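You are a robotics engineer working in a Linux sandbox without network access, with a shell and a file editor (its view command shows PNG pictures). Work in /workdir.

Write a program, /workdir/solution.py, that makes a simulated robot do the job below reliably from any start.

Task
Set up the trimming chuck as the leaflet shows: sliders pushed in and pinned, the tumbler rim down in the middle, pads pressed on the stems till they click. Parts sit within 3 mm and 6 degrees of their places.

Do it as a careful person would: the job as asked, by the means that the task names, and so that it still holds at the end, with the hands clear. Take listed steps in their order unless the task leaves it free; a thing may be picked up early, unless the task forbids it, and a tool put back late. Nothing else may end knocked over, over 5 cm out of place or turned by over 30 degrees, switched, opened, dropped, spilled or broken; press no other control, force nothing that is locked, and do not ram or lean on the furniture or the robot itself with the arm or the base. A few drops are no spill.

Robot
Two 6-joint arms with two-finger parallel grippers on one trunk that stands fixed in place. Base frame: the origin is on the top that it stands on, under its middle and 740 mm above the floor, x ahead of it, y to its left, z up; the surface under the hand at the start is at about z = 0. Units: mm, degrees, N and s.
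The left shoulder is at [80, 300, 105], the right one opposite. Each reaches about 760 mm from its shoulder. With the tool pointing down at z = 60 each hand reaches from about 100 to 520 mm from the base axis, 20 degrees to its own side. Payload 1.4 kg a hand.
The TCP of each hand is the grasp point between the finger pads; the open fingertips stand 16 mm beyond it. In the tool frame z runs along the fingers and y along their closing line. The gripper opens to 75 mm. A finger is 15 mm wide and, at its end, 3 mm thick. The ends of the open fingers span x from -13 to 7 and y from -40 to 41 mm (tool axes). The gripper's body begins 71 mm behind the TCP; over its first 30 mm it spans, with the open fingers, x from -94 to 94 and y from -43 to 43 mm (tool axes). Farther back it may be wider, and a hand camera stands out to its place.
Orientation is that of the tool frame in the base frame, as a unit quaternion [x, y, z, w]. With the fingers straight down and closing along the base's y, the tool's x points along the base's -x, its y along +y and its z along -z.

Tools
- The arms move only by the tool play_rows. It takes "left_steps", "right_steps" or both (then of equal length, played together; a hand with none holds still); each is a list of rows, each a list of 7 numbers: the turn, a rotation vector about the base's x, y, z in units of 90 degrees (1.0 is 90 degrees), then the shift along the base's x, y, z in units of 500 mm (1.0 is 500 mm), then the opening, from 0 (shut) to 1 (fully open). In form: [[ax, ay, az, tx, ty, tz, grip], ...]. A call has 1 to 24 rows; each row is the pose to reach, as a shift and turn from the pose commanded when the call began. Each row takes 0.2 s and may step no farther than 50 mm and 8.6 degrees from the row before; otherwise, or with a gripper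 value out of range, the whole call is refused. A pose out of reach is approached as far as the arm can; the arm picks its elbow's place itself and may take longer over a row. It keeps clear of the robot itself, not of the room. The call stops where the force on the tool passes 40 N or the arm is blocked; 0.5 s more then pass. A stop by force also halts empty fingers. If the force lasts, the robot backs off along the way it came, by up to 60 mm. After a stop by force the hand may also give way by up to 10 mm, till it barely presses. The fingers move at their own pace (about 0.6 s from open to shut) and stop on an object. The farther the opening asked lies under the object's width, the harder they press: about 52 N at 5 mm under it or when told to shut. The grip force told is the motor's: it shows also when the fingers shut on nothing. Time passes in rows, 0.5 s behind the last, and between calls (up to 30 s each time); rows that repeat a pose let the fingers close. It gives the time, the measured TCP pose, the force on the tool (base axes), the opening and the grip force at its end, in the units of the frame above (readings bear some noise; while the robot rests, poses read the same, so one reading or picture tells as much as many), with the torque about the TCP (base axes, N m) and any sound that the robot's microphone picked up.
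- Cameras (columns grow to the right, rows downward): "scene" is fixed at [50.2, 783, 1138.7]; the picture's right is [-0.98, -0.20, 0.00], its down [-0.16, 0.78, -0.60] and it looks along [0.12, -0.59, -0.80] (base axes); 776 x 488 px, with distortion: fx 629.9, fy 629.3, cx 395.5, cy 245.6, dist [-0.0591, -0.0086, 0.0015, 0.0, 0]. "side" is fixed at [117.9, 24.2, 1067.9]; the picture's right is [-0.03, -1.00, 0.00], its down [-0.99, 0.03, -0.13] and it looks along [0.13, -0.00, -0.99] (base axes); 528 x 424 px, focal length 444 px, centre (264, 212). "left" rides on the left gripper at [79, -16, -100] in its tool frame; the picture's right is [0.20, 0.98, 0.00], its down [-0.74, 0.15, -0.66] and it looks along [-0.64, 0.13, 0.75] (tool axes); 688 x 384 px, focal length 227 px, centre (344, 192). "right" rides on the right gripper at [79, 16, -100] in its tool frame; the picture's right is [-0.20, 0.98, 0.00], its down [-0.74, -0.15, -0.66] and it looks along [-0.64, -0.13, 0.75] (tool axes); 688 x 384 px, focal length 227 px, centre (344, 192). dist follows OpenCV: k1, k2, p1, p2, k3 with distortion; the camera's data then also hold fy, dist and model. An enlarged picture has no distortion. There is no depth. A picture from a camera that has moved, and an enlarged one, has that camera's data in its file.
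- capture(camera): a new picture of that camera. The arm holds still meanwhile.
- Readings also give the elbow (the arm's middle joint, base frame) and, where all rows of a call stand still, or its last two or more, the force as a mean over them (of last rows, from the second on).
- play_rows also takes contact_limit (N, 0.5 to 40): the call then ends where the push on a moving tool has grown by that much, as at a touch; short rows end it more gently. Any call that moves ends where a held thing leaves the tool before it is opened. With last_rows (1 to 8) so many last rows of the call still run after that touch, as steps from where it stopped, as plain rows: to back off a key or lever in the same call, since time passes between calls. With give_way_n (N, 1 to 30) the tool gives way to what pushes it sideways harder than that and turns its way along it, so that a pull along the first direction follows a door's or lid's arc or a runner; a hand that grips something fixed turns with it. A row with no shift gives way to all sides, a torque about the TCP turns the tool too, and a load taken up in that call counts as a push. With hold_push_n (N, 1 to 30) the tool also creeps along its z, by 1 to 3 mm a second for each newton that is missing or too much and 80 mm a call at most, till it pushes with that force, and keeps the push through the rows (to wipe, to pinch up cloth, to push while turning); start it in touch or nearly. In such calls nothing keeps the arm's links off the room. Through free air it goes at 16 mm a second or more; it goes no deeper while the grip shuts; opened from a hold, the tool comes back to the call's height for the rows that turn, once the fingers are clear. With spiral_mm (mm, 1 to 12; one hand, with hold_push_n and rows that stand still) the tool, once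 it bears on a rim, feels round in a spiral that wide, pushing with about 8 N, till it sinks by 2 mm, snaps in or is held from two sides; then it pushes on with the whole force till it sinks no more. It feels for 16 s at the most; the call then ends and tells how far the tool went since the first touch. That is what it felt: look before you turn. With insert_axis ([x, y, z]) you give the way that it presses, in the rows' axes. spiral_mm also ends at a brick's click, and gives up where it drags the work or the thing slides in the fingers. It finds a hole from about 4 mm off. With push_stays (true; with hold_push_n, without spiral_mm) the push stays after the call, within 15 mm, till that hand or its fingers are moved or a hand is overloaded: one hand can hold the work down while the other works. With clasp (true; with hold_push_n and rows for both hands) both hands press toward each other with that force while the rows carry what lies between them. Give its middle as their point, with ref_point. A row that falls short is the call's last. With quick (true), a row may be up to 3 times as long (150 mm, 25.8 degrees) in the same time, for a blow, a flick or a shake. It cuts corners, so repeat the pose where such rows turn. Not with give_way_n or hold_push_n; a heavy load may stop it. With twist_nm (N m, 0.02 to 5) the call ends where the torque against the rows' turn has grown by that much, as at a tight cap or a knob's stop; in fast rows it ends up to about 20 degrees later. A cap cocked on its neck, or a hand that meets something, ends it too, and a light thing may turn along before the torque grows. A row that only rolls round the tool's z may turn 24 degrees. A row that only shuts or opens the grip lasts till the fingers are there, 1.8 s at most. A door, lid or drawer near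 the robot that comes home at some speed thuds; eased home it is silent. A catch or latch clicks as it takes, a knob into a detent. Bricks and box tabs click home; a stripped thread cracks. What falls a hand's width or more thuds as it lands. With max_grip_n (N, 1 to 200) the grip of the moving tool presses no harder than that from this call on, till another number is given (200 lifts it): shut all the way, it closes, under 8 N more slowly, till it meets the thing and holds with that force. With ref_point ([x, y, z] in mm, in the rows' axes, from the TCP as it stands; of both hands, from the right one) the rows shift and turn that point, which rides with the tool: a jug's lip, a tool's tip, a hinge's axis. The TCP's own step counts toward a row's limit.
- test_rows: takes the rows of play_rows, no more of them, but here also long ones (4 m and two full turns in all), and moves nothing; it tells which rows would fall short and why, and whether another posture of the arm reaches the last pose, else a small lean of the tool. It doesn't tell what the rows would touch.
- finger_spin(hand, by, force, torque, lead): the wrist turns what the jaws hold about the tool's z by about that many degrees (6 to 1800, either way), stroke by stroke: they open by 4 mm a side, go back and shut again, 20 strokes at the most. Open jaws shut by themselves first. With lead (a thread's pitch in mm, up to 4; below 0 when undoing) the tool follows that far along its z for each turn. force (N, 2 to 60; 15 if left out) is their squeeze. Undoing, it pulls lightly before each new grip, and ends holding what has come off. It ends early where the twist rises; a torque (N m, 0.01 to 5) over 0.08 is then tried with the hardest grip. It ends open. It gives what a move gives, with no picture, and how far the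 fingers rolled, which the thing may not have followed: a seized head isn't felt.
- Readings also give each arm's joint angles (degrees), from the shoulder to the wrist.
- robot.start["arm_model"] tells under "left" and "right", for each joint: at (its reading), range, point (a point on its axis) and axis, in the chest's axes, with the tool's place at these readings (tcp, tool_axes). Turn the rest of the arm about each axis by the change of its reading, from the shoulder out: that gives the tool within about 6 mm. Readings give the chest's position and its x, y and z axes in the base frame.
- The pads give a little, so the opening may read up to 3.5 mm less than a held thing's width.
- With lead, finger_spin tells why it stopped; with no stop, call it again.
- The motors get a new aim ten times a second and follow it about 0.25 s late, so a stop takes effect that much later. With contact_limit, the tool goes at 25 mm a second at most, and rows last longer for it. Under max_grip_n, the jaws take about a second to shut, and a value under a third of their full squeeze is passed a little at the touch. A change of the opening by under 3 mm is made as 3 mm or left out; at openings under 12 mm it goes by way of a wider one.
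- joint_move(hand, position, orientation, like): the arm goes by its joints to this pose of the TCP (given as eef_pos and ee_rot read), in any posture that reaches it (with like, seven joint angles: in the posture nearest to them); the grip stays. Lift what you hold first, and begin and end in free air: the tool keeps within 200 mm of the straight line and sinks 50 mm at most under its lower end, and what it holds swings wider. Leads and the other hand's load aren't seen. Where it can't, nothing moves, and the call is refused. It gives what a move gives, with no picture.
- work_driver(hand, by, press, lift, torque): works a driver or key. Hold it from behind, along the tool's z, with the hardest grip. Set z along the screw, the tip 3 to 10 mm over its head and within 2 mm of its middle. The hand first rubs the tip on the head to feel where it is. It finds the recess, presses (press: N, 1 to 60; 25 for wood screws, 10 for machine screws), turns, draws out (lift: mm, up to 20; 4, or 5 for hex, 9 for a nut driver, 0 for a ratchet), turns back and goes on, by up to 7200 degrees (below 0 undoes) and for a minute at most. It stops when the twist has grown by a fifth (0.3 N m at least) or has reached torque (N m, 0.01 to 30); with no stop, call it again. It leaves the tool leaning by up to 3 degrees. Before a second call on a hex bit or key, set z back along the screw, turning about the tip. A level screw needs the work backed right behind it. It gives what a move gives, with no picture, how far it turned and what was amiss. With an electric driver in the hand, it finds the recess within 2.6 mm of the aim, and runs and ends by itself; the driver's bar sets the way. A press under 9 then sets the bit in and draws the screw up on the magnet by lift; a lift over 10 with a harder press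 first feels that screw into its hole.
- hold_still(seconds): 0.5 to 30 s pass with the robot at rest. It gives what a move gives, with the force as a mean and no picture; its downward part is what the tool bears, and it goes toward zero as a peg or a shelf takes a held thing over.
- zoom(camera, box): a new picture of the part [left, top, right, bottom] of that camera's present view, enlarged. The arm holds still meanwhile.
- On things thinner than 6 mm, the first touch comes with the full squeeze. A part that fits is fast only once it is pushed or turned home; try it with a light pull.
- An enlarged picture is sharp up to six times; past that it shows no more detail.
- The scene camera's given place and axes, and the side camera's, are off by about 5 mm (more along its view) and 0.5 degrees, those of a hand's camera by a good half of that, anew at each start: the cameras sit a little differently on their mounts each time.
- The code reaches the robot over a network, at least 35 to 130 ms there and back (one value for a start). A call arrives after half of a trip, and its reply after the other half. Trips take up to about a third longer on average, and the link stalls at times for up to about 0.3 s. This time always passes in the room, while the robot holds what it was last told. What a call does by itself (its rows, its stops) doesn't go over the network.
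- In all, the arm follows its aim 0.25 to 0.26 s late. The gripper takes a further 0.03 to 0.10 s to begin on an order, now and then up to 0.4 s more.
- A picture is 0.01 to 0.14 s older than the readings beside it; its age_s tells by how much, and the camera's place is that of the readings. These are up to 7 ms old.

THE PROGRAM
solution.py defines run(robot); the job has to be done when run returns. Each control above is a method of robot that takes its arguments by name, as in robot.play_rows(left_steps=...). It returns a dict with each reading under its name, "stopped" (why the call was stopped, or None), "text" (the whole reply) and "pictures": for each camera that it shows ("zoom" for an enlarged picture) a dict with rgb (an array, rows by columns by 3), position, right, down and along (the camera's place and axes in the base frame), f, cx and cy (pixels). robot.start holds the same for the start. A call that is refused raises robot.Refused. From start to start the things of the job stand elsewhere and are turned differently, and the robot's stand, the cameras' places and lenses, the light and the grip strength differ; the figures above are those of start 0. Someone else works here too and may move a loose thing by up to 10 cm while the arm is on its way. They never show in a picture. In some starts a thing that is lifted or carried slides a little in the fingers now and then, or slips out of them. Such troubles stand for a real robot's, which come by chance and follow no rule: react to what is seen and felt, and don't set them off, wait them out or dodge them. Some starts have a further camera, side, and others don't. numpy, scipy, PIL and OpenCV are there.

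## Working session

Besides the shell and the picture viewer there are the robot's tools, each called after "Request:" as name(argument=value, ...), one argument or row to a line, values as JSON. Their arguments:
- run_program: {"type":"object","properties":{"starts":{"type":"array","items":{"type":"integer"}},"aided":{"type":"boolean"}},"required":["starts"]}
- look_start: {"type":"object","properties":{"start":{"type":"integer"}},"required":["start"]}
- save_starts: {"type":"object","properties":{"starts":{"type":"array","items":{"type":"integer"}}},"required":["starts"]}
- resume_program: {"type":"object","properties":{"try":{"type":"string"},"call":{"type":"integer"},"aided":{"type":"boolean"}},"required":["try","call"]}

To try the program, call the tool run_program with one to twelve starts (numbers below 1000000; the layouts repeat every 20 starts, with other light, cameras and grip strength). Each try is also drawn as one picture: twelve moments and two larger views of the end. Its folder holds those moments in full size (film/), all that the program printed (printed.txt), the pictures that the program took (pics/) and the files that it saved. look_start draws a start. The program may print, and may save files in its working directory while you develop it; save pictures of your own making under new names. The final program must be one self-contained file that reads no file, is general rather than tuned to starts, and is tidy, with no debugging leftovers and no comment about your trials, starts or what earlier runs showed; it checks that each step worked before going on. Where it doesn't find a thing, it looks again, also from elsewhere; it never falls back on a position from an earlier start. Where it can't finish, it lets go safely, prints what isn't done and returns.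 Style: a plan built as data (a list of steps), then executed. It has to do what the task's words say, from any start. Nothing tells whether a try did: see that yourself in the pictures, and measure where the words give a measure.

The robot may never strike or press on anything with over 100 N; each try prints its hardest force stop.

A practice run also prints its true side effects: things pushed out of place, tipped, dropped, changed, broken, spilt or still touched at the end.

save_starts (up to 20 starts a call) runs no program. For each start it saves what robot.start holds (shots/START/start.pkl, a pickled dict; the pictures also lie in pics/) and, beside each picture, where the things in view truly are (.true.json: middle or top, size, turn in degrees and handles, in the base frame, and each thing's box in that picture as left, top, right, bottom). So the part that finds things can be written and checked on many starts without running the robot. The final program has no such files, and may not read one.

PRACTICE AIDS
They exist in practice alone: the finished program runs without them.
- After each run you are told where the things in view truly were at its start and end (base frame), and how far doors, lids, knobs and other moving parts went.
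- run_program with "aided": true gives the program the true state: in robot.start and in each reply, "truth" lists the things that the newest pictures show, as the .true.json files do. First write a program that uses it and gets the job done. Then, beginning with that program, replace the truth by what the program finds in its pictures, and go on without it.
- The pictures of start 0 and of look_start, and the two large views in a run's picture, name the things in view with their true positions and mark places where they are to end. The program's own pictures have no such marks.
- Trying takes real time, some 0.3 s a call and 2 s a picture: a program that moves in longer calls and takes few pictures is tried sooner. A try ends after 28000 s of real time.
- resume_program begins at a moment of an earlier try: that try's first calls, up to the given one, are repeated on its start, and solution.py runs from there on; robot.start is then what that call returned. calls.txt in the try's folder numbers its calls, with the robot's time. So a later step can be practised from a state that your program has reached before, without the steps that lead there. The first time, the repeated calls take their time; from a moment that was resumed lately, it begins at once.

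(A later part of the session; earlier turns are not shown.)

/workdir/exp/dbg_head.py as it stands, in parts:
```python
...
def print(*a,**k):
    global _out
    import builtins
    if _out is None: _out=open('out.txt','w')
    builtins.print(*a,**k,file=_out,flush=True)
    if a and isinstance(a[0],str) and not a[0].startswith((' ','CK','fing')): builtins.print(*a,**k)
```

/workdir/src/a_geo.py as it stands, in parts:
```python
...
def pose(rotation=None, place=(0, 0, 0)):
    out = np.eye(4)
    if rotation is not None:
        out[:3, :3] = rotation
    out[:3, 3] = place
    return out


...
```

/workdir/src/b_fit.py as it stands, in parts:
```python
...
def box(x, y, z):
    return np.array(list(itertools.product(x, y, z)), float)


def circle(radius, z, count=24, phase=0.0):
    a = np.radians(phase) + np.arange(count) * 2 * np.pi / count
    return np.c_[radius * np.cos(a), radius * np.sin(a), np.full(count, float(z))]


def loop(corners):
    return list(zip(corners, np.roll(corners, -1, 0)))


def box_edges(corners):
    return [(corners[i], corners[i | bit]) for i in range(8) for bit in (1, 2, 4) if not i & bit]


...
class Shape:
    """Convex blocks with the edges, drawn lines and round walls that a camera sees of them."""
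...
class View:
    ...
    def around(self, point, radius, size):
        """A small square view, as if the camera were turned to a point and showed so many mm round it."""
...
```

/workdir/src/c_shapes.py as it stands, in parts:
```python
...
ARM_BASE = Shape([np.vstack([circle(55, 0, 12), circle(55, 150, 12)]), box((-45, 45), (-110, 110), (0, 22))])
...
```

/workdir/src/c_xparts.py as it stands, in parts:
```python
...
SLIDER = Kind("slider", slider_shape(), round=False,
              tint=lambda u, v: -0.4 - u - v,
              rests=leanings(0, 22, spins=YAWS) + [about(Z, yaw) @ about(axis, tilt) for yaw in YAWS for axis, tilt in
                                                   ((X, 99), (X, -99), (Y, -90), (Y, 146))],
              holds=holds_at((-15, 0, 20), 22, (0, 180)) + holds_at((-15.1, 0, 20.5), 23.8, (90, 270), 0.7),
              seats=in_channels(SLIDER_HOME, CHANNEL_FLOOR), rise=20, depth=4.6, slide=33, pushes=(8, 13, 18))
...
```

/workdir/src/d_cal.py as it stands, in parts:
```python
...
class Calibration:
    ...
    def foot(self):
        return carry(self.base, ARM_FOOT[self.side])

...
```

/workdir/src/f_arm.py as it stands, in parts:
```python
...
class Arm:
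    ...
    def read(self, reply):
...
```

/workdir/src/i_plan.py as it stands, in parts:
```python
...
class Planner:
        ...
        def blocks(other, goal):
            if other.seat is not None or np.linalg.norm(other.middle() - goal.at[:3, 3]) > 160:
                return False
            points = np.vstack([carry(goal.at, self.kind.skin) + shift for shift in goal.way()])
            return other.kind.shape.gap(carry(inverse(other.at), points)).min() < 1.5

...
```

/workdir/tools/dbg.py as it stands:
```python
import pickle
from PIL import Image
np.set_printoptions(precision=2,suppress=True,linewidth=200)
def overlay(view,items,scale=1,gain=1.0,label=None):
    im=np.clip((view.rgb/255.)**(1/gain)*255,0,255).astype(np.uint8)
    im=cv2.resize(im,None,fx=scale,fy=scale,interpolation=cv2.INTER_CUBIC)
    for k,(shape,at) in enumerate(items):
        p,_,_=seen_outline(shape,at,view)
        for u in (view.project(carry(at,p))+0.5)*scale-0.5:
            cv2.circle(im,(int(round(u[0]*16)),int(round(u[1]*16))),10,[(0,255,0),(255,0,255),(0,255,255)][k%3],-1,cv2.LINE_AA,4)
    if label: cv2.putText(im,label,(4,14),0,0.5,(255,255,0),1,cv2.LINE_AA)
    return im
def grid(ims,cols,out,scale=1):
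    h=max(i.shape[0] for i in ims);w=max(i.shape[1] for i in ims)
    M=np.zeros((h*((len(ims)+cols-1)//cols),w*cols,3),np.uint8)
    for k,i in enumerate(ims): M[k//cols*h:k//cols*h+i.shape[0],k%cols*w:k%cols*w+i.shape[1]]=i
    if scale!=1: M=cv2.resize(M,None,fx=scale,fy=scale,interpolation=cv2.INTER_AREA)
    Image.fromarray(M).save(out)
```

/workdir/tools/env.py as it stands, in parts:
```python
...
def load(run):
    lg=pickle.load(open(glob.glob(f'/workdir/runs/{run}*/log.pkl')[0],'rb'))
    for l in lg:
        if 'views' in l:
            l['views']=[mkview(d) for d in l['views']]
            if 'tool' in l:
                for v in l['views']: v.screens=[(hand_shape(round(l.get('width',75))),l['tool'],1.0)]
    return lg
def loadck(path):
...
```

Request:
run_program(
  starts=[27,22,25],
)

```text
start 27: the program ran to its end; ended at 479 s after 335 calls; force stops 0; side effects: none; picture: runs/021_start27/film.png
truly, at the start (base frame, mm): jaw slider middle [448.0, 225.0, 26.0], turned 0.0 degrees; locking pin middle [445.0, 315.0, 30.0], turned -90.0 degrees; jaw stem middle [445.0, -125.0, 42.0], turned -90.0 degrees; jaw slider middle [360.0, 225.0, 26.0], turned 0.0 degrees; locking pin middle [390.0, 315.0, 30.0], turned -90.0 degrees; jaw stem middle [395.0, -125.0, 42.0], turned -90.0 degrees; jaw slider middle [272.0, 211.0, 26.0], turned 92.0 degrees; locking pin middle [335.0, 315.0, 30.0], turned -90.0 degrees; jaw stem middle [345.0, -125.0, 42.0], turned -90.0 degrees; upturned tumbler middle [130.0, -140.0, 24.0], turned 78.0 degrees; jaw pad middle [473.0, -253.0, 22.0], turned 84.0 degrees; jaw pad middle [407.0, -280.0, 17.0], turned 177.0 degrees; jaw pad middle [285.0, -181.0, 22.0], turned -7.0 degrees; chuck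 plate middle [355.0, 50.0, 28.0], turned -90.0 degrees; chuck board middle [355.0, 50.0, 14.0], turned -90.0 degrees; chuck leaflet middle [627.0, 61.0, 133.0], turned -85.0 degrees
truly, at the end (base frame, mm): jaw slider middle [414.0, 50.0, 50.0], turned 0.0 degrees; locking pin middle [318.0, 114.0, 46.0], turned -134.0 degrees; jaw stem middle [395.0, 49.0, 74.0], turned -76.0 degrees; jaw slider middle [325.0, -1.0, 50.0], turned -120.0 degrees; locking pin middle [318.0, -14.0, 46.0], turned 140.0 degrees; jaw stem middle [334.0, 85.0, 74.0], turned -62.0 degrees; jaw slider middle [325.0, 101.0, 50.0], turned 120.0 degrees; locking pin middle [429.0, 50.0, 46.0], turned -84.0 degrees; jaw stem middle [334.0, 14.0, 74.0], turned -75.0 degrees; upturned tumbler middle [130.0, -140.0, 24.0], turned 78.0 degrees; jaw pad middle [473.0, -253.0, 22.0], turned 84.0 degrees; jaw pad middle [407.0, -280.0, 17.0], turned 177.0 degrees; jaw pad middle [285.0, -181.0, 22.0], turned -7.0 degrees; orange t-shirt middle [364.0, 632.0, 32.0], its own corners (two of the hem, then the upper outer ends) [[359.0, 711.0, 1.0], [369.0, 639.0, 1.0], [266.0, 582.0, 1.0], [441.0, 687.0, 1.0]], the middle of its top edge [342.0, 548.0, 5.0], 21% lying open; chuck plate middle [355.0, 50.0, 28.0], turned -90.0 degrees; chuck board middle [355.0, 50.0, 14.0], turned -90.0 degrees
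Trouble with 'push slider 1 in': the left arm was stopped: stopped in row 22 (left hand): the arm was blocked; the commanded pose is now the measured one
Trouble with 'set the tumbler rim down in the middle': no free way for the right arm
Trouble with 'set the tumbler rim down in the middle': no free way for the right arm
Trouble with 'set the tumbler rim down in the middle': no free way for the right arm
Trouble with 'set the tumbler rim down in the middle': no free way for the right arm
Trouble with 'set the tumbler rim down in the middle': no free way for the right arm
Trouble with 'set the tumbler rim down in the middle': no free way for the right arm
Trouble with 'set the tumbler rim down in the middle': no free way for the right arm
Trouble with 'set the tumbler rim down in the middle': no free way for the right arm
Trouble with 'set the tumbler rim down in the middle': no free way for the right arm
Trouble with 'set the tumbler rim down in the middle': no free way for the right arm
Not done: set the tumbler rim down in the middle; press pad 1 on till it clicks; press pad 2 on till it clicks; press pad 3 on till it clicks; check the chuck

start 22: the program ran to its end; ended at 628 s after 416 calls; force stops 0; side effects: none; picture: runs/021_start22/film.png
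truly, at the start (base frame, mm): jaw slider middle [448.0, 225.0, 26.0], turned 0.0 degrees; locking pin middle [488.0, 301.0, 29.0], turned -27.0 degrees; jaw stem middle [445.0, -125.0, 42.0], turned -90.0 degrees; jaw slider middle [360.0, 225.0, 26.0], turned 0.0 degrees; locking pin middle [390.0, 315.0, 30.0], turned -90.0 degrees; jaw stem middle [395.0, -125.0, 42.0], turned -90.0 degrees; jaw slider middle [272.0, 225.0, 26.0], turned 0.0 degrees; locking pin middle [335.0, 315.0, 30.0], turned -90.0 degrees; jaw stem middle [345.0, -125.0, 42.0], turned -90.0 degrees; upturned tumbler middle [260.0, -140.0, 55.0], turned -90.0 degrees; jaw pad middle [406.0, -192.0, 22.0], turned -161.0 degrees; jaw pad middle [341.0, -272.0, 16.0], turned 88.0 degrees; jaw pad middle [314.0, -205.0, 22.0], turned 90.0 degrees; chuck plate middle [355.0, 50.0, 28.0], turned -90.0 degrees; chuck board middle [355.0, 50.0, 14.0], turned -90.0 degrees; chuck leaflet middle [626.0, 85.0, 133.0], turned -86.0 degrees
truly, at the end (base frame, mm): jaw slider middle [414.0, 50.0, 50.0], turned 1.0 degrees; locking pin middle [318.0, 114.0, 46.0], turned -79.0 degrees; jaw stem middle [396.0, 50.0, 74.0], turned -76.0 degrees; jaw slider middle [326.0, -1.0, 50.0], turned -119.0 degrees; locking pin middle [429.0, 50.0, 46.0], turned -98.0 degrees; jaw stem middle [335.0, 15.0, 74.0], turned -75.0 degrees; jaw slider middle [325.0, 101.0, 50.0], turned 119.0 degrees; locking pin middle [318.0, -14.0, 46.0], turned 142.0 degrees; jaw stem middle [334.0, 85.0, 74.0], turned -59.0 degrees; upturned tumbler middle [354.0, 49.0, 71.0], turned -61.0 degrees; jaw pad middle [335.0, 15.0, 102.0], turned -117.0 degrees; jaw pad middle [396.0, 50.0, 102.0], turned -151.0 degrees; jaw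 pad middle [334.0, 85.0, 102.0], turned 166.0 degrees; orange t-shirt middle [364.0, 632.0, 32.0], its own corners (two of the hem, then the upper outer ends) [[359.0, 711.0, 1.0], [369.0, 639.0, 1.0], [266.0, 582.0, 1.0], [441.0, 687.0, 1.0]], the middle of its top edge [342.0, 548.0, 5.0], 21% lying open; chuck plate middle [355.0, 50.0, 28.0], turned -90.0 degrees; chuck board middle [355.0, 50.0, 14.0], turned -90.0 degrees
The chuck is set up.

start 25: the program ran to its end; ended at 364 s after 122 calls; force stops 0; side effects: none; picture: runs/021_start25/film.png
truly, at the start (base frame, mm): jaw slider middle [441.0, 249.0, 26.0], turned -9.0 degrees; locking pin middle [395.0, 315.0, 30.0], turned -90.0 degrees; jaw stem middle [395.0, -125.0, 42.0], turned -90.0 degrees; jaw slider middle [313.0, 245.0, 26.0], turned 156.0 degrees; locking pin middle [340.0, 315.0, 30.0], turned -90.0 degrees; jaw stem middle [345.0, -125.0, 42.0], turned -90.0 degrees; jaw slider middle [135.0, 238.0, 19.0], turned -129.0 degrees; locking pin middle [285.0, 315.0, 30.0], turned -90.0 degrees; jaw stem middle [295.0, -125.0, 42.0], turned -90.0 degrees; upturned tumbler middle [210.0, -140.0, 55.0], turned -90.0 degrees; jaw pad middle [454.0, -250.0, 17.0], turned 136.0 degrees; jaw pad middle [344.0, -204.0, 22.0], turned 4.0 degrees; jaw pad middle [264.0, -205.0, 22.0], turned 90.0 degrees; chuck plate middle [305.0, 50.0, 28.0], turned -90.0 degrees; chuck board middle [305.0, 50.0, 14.0], turned -90.0 degrees; chuck leaflet middle [585.0, 36.0, 133.0], turned -89.0 degrees
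truly, at the end (base frame, mm): jaw slider middle [364.0, 50.0, 50.0], turned 0.0 degrees; locking pin middle [395.0, 315.0, 30.0], turned -90.0 degrees; jaw stem middle [395.0, -125.0, 42.0], turned -90.0 degrees; jaw slider middle [275.0, 101.0, 50.0], turned 121.0 degrees; locking pin middle [340.0, 315.0, 30.0], turned -90.0 degrees; jaw stem middle [345.0, -125.0, 42.0], turned -90.0 degrees; jaw slider middle [134.0, 238.0, 14.0], turned -118.0 degrees; locking pin middle [285.0, 315.0, 30.0], turned -90.0 degrees; jaw stem middle [295.0, -125.0, 42.0], turned -90.0 degrees; upturned tumbler middle [210.0, -140.0, 55.0], turned -90.0 degrees; jaw pad middle [454.0, -250.0, 17.0], turned 137.0 degrees; jaw pad middle [344.0, -204.0, 22.0], turned 4.0 degrees; jaw pad middle [264.0, -205.0, 22.0], turned 90.0 degrees; orange t-shirt middle [314.0, 632.0, 32.0], its own corners (two of the hem, then the upper outer ends) [[309.0, 711.0, 1.0], [319.0, 639.0, 1.0], [216.0, 582.0, 1.0], [391.0, 687.0, 1.0]], the middle of its top edge [292.0, 548.0, 5.0], 21% lying open; chuck plate middle [305.0, 50.0, 28.0], turned -90.0 degrees; chuck board middle [305.0, 50.0, 14.0], turned -90.0 degrees
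Trouble with 'push slider 3 in': no hand can bring a slider to its place
Trouble with 'push slider 3 in': no hand can bring a slider to its place
Trouble with 'push slider 3 in': no hand can bring a slider to its place
Trouble with 'push slider 3 in': no hand can bring a slider to its place
Trouble with 'push slider 3 in': no hand can bring a slider to its place
Trouble with 'push slider 3 in': no hand can bring a slider to its place
Trouble with 'push slider 3 in': no hand can bring a slider to its place
Trouble with 'push slider 3 in': no hand can bring a slider to its place
Trouble with 'push slider 3 in': no hand can bring a slider to its place
Not done: push slider 3 in; pin slider 1; pin slider 2; pin slider 3; set stem 1 in its slider; set stem 2 in its slider; set stem 3 in its slider; set the tumbler rim down in the middle; press pad 1 on till it clicks; press pad 2 on till it clicks; press pad 3 on till it clicks; check the chuck
```

```bash
cd /workdir; cat > tools/o.sh <<'E'
#!/bin/bash
# o.sh RUN START [from-pattern] [n] : filtered out.txt
f=$(ls -d /workdir/runs/$1*_start$2)/out.txt
if [ -n "$3" ]; then grep -v "^     " $f | grep -v "regard\|closed" | grep -m1 -B${5:-2} -A${4:-30} "$3" | cut -c1-150; else grep "take\|put\|Trouble\|cannot\|gone\|search\|cpu [0-9]\|Not done\|set up" $f | cut -c1-110; fi
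E
chmod +x tools/o.sh; tools/o.sh 021 27 "Trouble" 4 12; echo; tools/o.sh 021 27 "take tumbler" 8; echo; tools/o.sh 021 25 | head -40; tools/o.sh 021 22 | grep -v "take\|put"
```

```text
   id tumbler new [-226. -193.   24.] tilt 96 merit 0.53 views 1
   id pad new [ -70. -231.   22.] tilt 0 merit 0.86 views 1
   id pin known [ 90. 265.  29.] tilt 0 merit 0.81 views 2
  search [  40. -280.   24.] right 200 ['pad']
   id pad new [ 118. -302.   22.] tilt 0 merit 0.87 views 1
   id pad new [  53. -329.   16.] tilt 91 merit 0.84 views 1
CK 35 35 t=57 cpu=16
 take slider [-82.57 161.28  25.28] left to 1 cost 3.0 lean 0
   study slider [-82.14 160.7   24.81] tilt 0 merit 0.85 first 0.85 
   study slider [-82.16 160.6   25.02] tilt 0 merit 0.85 first 0.85 
 put slider 1 [-29.5  51.1  35.8] tilt 0
   held at [ 3.38  0.1  -0.59]
Trouble with 'push slider 1 in': the left arm was stopped: stopped in row 22 (left hand): the arm was blocked; the commanded pose is now the measured 
   held at [-0.91 -0.05 -0.64]
   study slider [-29.06  50.54  48.55] tilt 1 merit 0.85 first 0.85 seat 1 True [-0.84 -0.15 -1.25] 0.6
CK 76 76 t=122 cpu=23
 take slider [  5.37 175.23  25.57] left to 2 cost 3.4 lean 0

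   study stem [40.65 -0.39 73.52] tilt 0 merit 0.78 first 0.93 seat 0 True [-0.37 -0.39 -0.18] 0.0
CK 314 314 t=458 cpu=47
 take tumbler [-226.15 -193.14   24.45] right to 0 cost 12.7 lean 70
Trouble with 'set the tumbler rim down in the middle': no free way for the right arm
 take tumbler [-226.15 -193.14   24.45] right to 0 cost 13.1 lean 70
Trouble with 'set the tumbler rim down in the middle': no free way for the right arm
 take tumbler [-226.15 -193.14   24.45] right to 0 cost 13.6 lean 70
Trouble with 'set the tumbler rim down in the middle': no free way for the right arm
 take tumbler [-226.15 -193.14   24.45] right to 0 cost 14.1 lean 70
Trouble with 'set the tumbler rim down in the middle': no free way for the right arm
 take tumbler [-226.15 -193.14   24.45] right to 0 cost 14.6 lean 70

  search [  40. -280.   24.] right 203 ['pad']
 take slider [  8.85 195.56  25.58] left to 1 cost 2.7 lean 0
 put slider 1 [-29.5  51.1  35.8] tilt 0
 take slider [135.76 199.62  25.51] left to 0 cost 3.3 lean 0
 put slider 0 [59.   0.  35.8] tilt 0
Trouble with 'push slider 3 in': no hand can bring a slider to its place
  search [-170.  210.   24.] right 337 ['slider']
 take slider [-170.35  189.95   17.12] right to None cost 13.4 lean 60
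Trouble with 'push slider 3 in': no hand can bring a slider to its place
Trouble with 'push slider 3 in': no hand can bring a slider to its place
Trouble with 'push slider 3 in': no hand can bring a slider to its place
Trouble with 'push slider 3 in': no hand can bring a slider to its place
Trouble with 'push slider 3 in': no hand can bring a slider to its place
Trouble with 'push slider 3 in': no hand can bring a slider to its place
Trouble with 'push slider 3 in': no hand can bring a slider to its place
Trouble with 'push slider 3 in': no hand can bring a slider to its place
Not done: push slider 3 in; pin slider 1; pin slider 2; pin slider 3; set stem 1 in its slider; set stem 2 in 
  cpu 212.879531897
  search [  40. -280.   24.] right 206 ['pad']
The chuck is set up.
  cpu 62.554949
```

```bash
cd /workdir; grep -m1 -B16 -A8 "Trouble" runs/021_start27/out.txt | cut -c1-140; grep -A60 "put slider 0" runs/021_start25/out.txt | grep -v "^     \|regard" | cut -c1-140 | head -48
```

```text
CK 35 35 t=57 cpu=16
 take slider [-82.57 161.28  25.28] left to 1 cost 3.0 lean 0
   study slider [-82.14 160.7   24.81] tilt 0 merit 0.85 first 0.85 
   study slider [-82.16 160.6   25.02] tilt 0 merit 0.85 first 0.85 
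   closed 21.1 60.0 [ 0.24  0.   -0.66]
   regard 0.71 335 [-0.01  0.02 -0.35] [-0.01 -0.25  0.47] trim [-0.11  0.47 -0.25]
 put slider 1 [-29.5  51.1  35.8] tilt 0
     approach [-0.32  1.49 -0.17] [ 0.45 -1.13  2.99 -3.07 -1.18 -1.66]
   regard 0.76 361 [ 0.22 -0.05 -0.39] [0.02 1.57 0.04] trim [-0.11 -0.74 -0.18]
     approach [-0.49 -0.92 -1.48] [ 0.45 -1.1   2.96 -3.08 -1.19 -1.66]
     approach [ 0.37 -0.66  0.26] [ 0.45 -1.1   2.96 -3.08 -1.19 -1.66]
     slid [ 0.11 -0.25 -0.06]
     press 5.0 N short -0.2 [-0.09 -0.65 -0.16] [-0.7, 1.1, 3.2] None
     press 8.0 N short 0.5 [-1.37 -0.23 -0.27] [1.1, 0.9, 5.2] None
   regard 0.70 297 [-0.11  0.1   0.24] [-0.03 -0.7  -0.04] trim [0.52 1.2  0.03]
   held at [ 3.38  0.1  -0.59]
Trouble with 'push slider 1 in': the left arm was stopped: stopped in row 22 (left hand): the arm was blocked; the commanded pose is now the
     press 8.0 N short -3.4 [ 1.46 -3.04 -0.35] [-2.5, 4.3, 3.0] None
   regard 0.76 334 [ 0.02 -0.01  0.  ] [ 0.07  0.55 -0.16] trim [0.41 0.66 0.16]
   held at [-0.91 -0.05 -0.64]
   study slider [-29.06  50.54  48.55] tilt 1 merit 0.85 first 0.85 seat 1 True [-0.84 -0.15 -1.25] 0.6
CK 76 76 t=122 cpu=23
 take slider [  5.37 175.23  25.57] left to 2 cost 3.4 lean 0
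   study slider [  5.73 175.09  24.9 ] tilt 0 merit 0.83 first 0.83 
   id tumbler new [ 15. 521.  25.] tilt 95 merit 0.35 views 1
 put slider 0 [59.   0.  35.8] tilt 0
   held at [ 0.39  0.51 -0.5 ]
   study slider [58.86  0.41 49.67] tilt 0 merit 0.81 first 0.81 seat 0 True [-0.19  0.36 -0.13] 0.5
CK 90 90 t=136 cpu=25
Trouble with 'push slider 3 in': no hand can bring a slider to its place
  search [-170.  210.   24.] right 337 ['slider']
   id slider new [-170.  190.   17.] tilt 26 merit 0.78 views 1
 take slider [-170.35  189.95   17.12] right to None cost 13.4 lean 60
   id slider known [-169.  187.   19.] tilt 27 merit 0.76 views 2
   study slider [-169.37  187.29   19.22] tilt 27 merit 0.76 first 0.87 
   id slider known [-169.  187.   19.] tilt 27 merit 0.63 views 3
   id slider known [-172.  188.   13.] tilt 0 merit 0.62 views 3
   study slider [-171.66  187.84   12.89] tilt 0 merit 0.62 first 0.40 
CK 104 104 t=189 cpu=55
Trouble with 'push slider 3 in': no hand can bring a slider to its place
   id slider new [-171.  188.   13.] tilt 0 merit 0.83 views 1
Trouble with 'push slider 3 in': no hand can bring a slider to its place
   id slider new [-170.  189.   13.] tilt 0 merit 0.82 views 1
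Trouble with 'push slider 3 in': no hand can bring a slider to its place
   id slider new [-170.  189.   13.] tilt 0 merit 0.81 views 1
Trouble with 'push slider 3 in': no hand can bring a slider to its place
   id slider new [-170.  189.   13.] tilt 0 merit 0.81 views 1
Trouble with 'push slider 3 in': no hand can bring a slider to its place
   id slider new [-170.  189.   13.] tilt 0 merit 0.80 views 1
Trouble with 'push slider 3 in': no hand can bring a slider to its place
   id slider new [-170.  189.   13.] tilt 0 merit 0.81 views 1
Trouble with 'push slider 3 in': no hand can bring a slider to its place
   id slider new [-170.  189.   13.] tilt 0 merit 0.81 views 1
Trouble with 'push slider 3 in': no hand can bring a slider to its place
   id slider new [-170.  189.   13.] tilt 0 merit 0.80 views 1
CK 122 122 t=364 cpu=212
Not done: push slider 3 in; pin slider 1; pin slider 2; pin slider 3; set stem 1 in its slider; set stem 2 in its slider; set stem 3 in its 
  cpu 212.879531897
```

View /workdir/runs/021_start25/film.png

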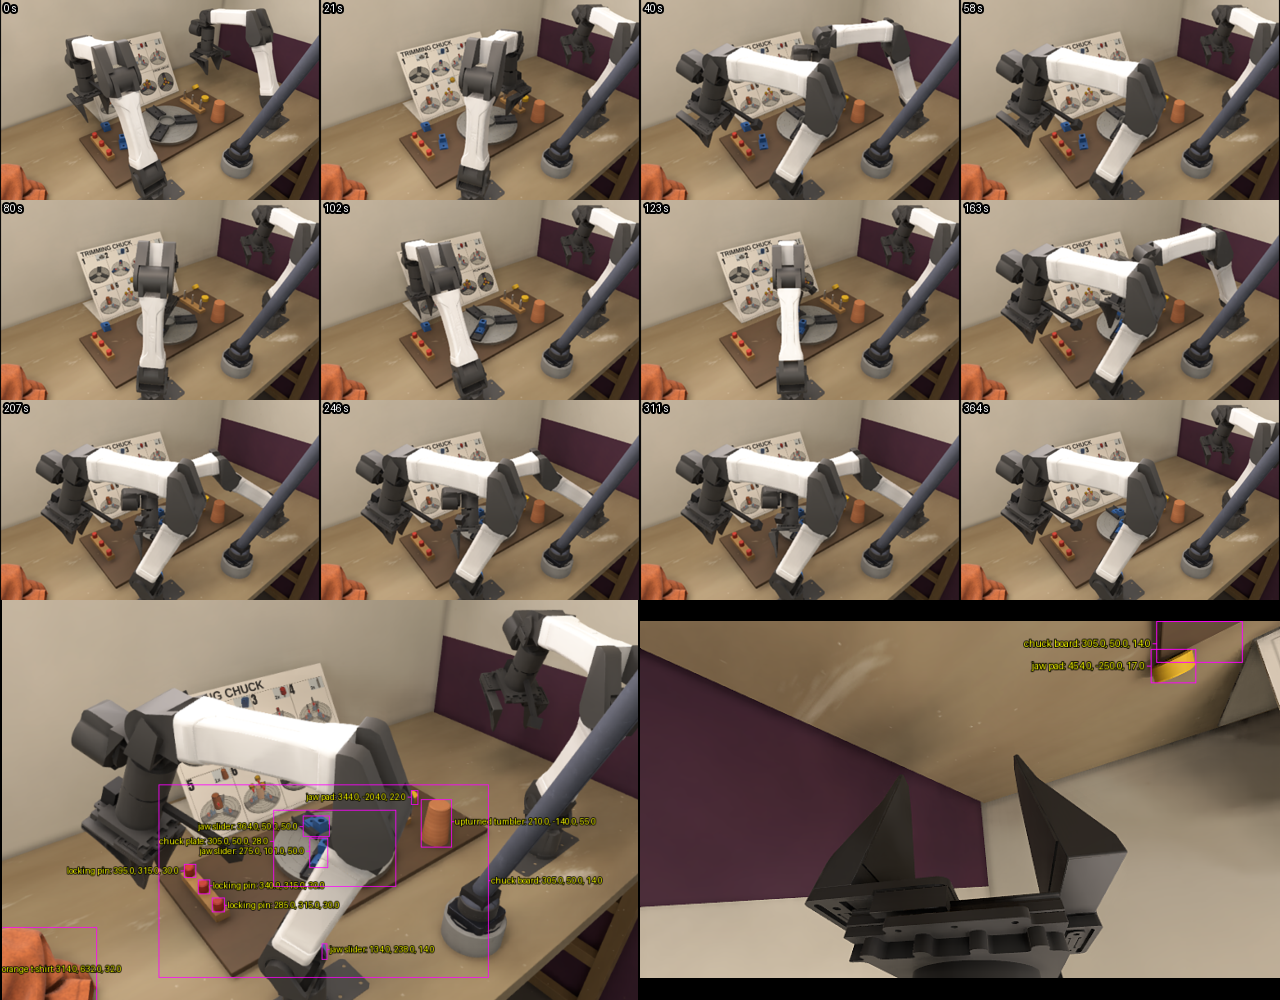

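```bash
cd /workdir; cat > /tmp/t6.py <<'E'
exec(open('tools/env.py').read())
lg=[l for l in load('021_start25') if 'views' in l]
cell=loadck(('021_start25','104'))
feet=[a.calibration.foot()*[1,1,0] for a in cell.arms]; print(feet,[a.calibration.base[:3,3] for a in cell.arms])
ims=[]
for i,l in enumerate(lg):
    if l['n']>90: print(i,l['n'],l['side'],'%.2f'%l['fit']['support'],l['fit']['count'],l['tool'][:3,3],l['tool'][:3,2])
idx=[i for i,l in enumerate(lg) if l['n']>90][:4]
B=Shape([b.corners for b in ARM_BASE.blocks],box_edges(ARM_BASE.blocks[1].corners)+loop(circle(55,22))+loop(circle(55,80)))
for i in idx:
    l=lg[i]; v=l['views'][0]; v.screens=[]
    ims.append(overlay(v,[(B,pose(None,feet[0]))]+[(SLIDER.shape,at) for n,at in l.get('fitted',[])],label=str(i),gain=1.5))
grid(ims,2,'v/a.png',1.1)
E
python /tmp/t6.py
```

```text
[array([-247.37,  251.63,    0.  ]), array([-245.12, -343.98,    0.  ])] [array([-306.08,  -48.05,   -3.9 ]), array([-309.81,  -45.17,   -0.09])]
21 92 left 0.97 1260 [44.1   0.27 97.65] [-0.01 -0.   -1.  ]
22 96 right 0.95 338 [-149.91  139.91  122.59] [-0.14  0.54 -0.83]
23 99 right 0.95 333 [-138.39  181.92   64.53] [-0.42  0.33 -0.84]
24 103 right 0.96 204 [-158.42  197.28   27.77] [-0.45  0.31 -0.84]
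25 106 right 0.98 291 [-137.09  183.15   71.07] [-0.45  0.31 -0.84]
26 108 right 0.99 306 [-136.45  183.57   72.74] [-0.44  0.32 -0.84]
27 110 right 0.99 307 [-136.68  182.52   73.  ] [-0.44  0.32 -0.84]
28 112 right 0.99 315 [-136.15  182.87   74.23] [-0.44  0.32 -0.84]
29 114 right 0.99 321 [-135.78  183.21   74.94] [-0.44  0.32 -0.84]
30 116 right 0.98 319 [-135.44  183.29   75.66] [-0.44  0.33 -0.84]
31 118 right 0.98 319 [-135.24  183.43   76.27] [-0.44  0.33 -0.84]
32 120 right 0.98 323 [-135.11  183.44   76.6 ] [-0.44  0.33 -0.84]
```

View /workdir/v/a.png

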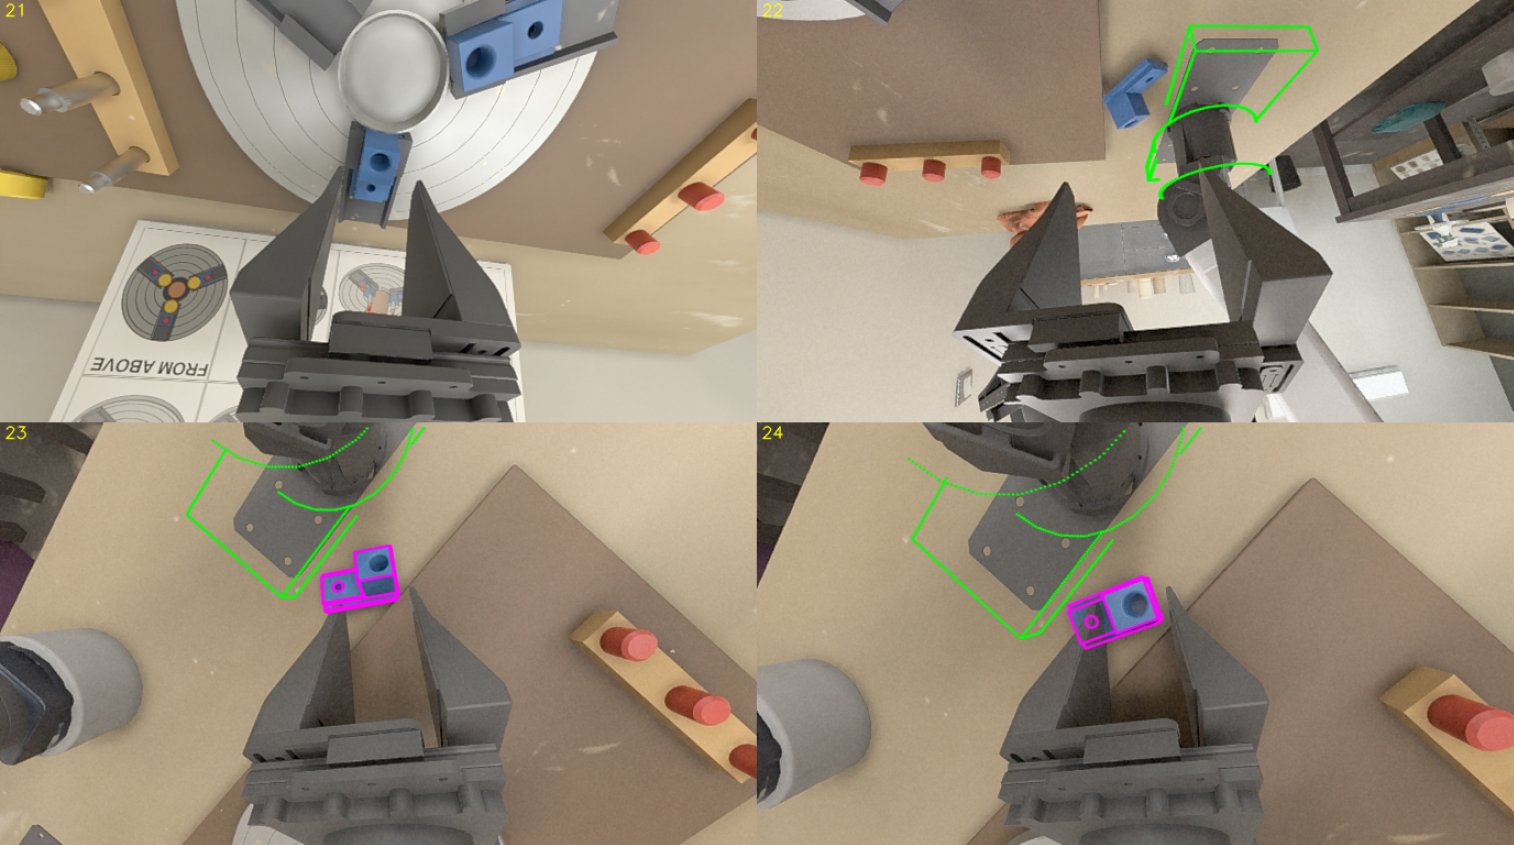

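```bash
cd /workdir; cat > /tmp/t6.py <<'E'
exec(open('tools/env.py').read())
lg=[l for l in load('021_start25') if 'views' in l]
foot=np.array([-246,250.5,0])
pl=box((-36,36),(-100,100),(0,20))
B=Shape([box((-1,1),(-1,1),(-50,-49))],box_edges(pl)+loop(circle(37,20))+loop(circle(37,65))+loop(circle(50,105)))
ims=[]
for i in (22,23,24):
    v=lg[i]['views'][0]; v.screens=[]
    s=v.around(foot+[20,-30,50],130,560); s.rgb=s.rgb.astype(np.uint8)
    ims.append(overlay(s,[(B,pose(None,foot))],label=str(i),gain=1.8))
grid(ims,3,'v/a.png',1)
E
python /tmp/t6.py; sed -n 72,127p src/a_geo.py
```

```text
    axis = np.cross(unit(a), unit(b))
    if np.linalg.norm(axis) < 1e-9:
        axis = np.cross(a, X if abs(unit(a)[0]) < 0.9 else Y)
    return about(axis, angle(a, b))


# ---------------------------------------------------------------- arm kinematics
# Joints in radians: yaw, shoulder, elbow, wrist pitch, wrist swing, roll.

ARM_FOOT = {"left": np.array([60.0, 300.0, 105.0]), "right": np.array([60.0, -300.0, 105.0])}
SHOULDER_OUT, UPPER_ARM, FOREARM, WRIST_DROP = 20.0, 264.0, np.array([245.0, 0.0, 60.0]), 74.0
WRIST_TO_TCP = np.array([44.0, 0.0, 166.3])
TOOL_DOWN = np.diag([-1.0, 1.0, -1.0])
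JOINT_RANGE = {"left": np.radians([[-173, 148], [-88, 118], [-88, 85], [-178, -2], [-88, 88], [-118, 118]]),
               "right": np.radians([[-148, 173], [-88, 118], [-88, 85], [-178, -2], [-88, 88], [-118, 118]])}


def links(side, q):
    """Points on the six joints' axes, these axes, and the tool's pose."""
    r1 = turn(Z * q[0])
    r2 = r1 @ turn(Y * q[1])
    r3 = r2 @ turn(Y * q[2])
    r4 = r3 @ turn(Y * q[3])
    r5 = r4 @ turn(X * q[4])
    tool = r5 @ turn(Z * q[5]) @ TOOL_DOWN
    shoulder = ARM_FOOT[side] + r1[:, 0] * SHOULDER_OUT
    elbow = shoulder + r2[:, 2] * UPPER_ARM
    knuckle = elbow + r3 @ FOREARM
    wrist = knuckle - r4[:, 2] * WRIST_DROP
    points = np.array([ARM_FOOT[side], shoulder, elbow, knuckle, wrist, wrist])
    axes = np.array([Z, r1[:, 1], r1[:, 1], r1[:, 1], r4[:, 0], r5[:, 2]])
    return points, axes, pose(tool, wrist + tool @ WRIST_TO_TCP)


def tool_at(side, q):
    return links(side, q)[2]


def joints_for(side, p):
    """The elbow-up joint angles of a tool pose, or of each in a list; not a number beyond the arm's length."""
    wx, wy, wz = (p[..., :3, 3] - p[..., :3, :3] @ WRIST_TO_TCP - ARM_FOOT[side]).T
    yaw = np.arctan2(wy, wx)
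    x, y, z = (p[..., :3, :3] @ TOOL_DOWN).T.swapaxes(0, 1)
    ahead, across = x * np.cos(yaw) + y * np.sin(yaw), y * np.cos(yaw) - x * np.sin(yaw)
    swing = np.arcsin(np.clip(-across[2], -1, 1))
    pitch, roll = np.arctan2(ahead[2], z[2]), np.arctan2(across[0], across[1])
    out = np.hypot(wx, wy) - SHOULDER_OUT + WRIST_DROP * np.sin(pitch)
    up = wz + WRIST_DROP * np.cos(pitch)
    span, fore = np.hypot(out, up), math.hypot(FOREARM[0], FOREARM[2])
    span = np.where((span > 40) & (span < UPPER_ARM + fore), span, np.nan)
    shoulder = np.arctan2(out, up) - np.arccos((span ** 2 + UPPER_ARM ** 2 - fore ** 2) / (2 * span * UPPER_ARM))
    fore_lean = np.arctan2(out - UPPER_ARM * np.sin(shoulder), up - UPPER_ARM * np.cos(shoulder))
    elbow = fore_lean - math.atan2(FOREARM[0], FOREARM[2]) - shoulder
    return np.array([yaw, shoulder, elbow, pitch - shoulder - elbow, swing, roll]).T
```

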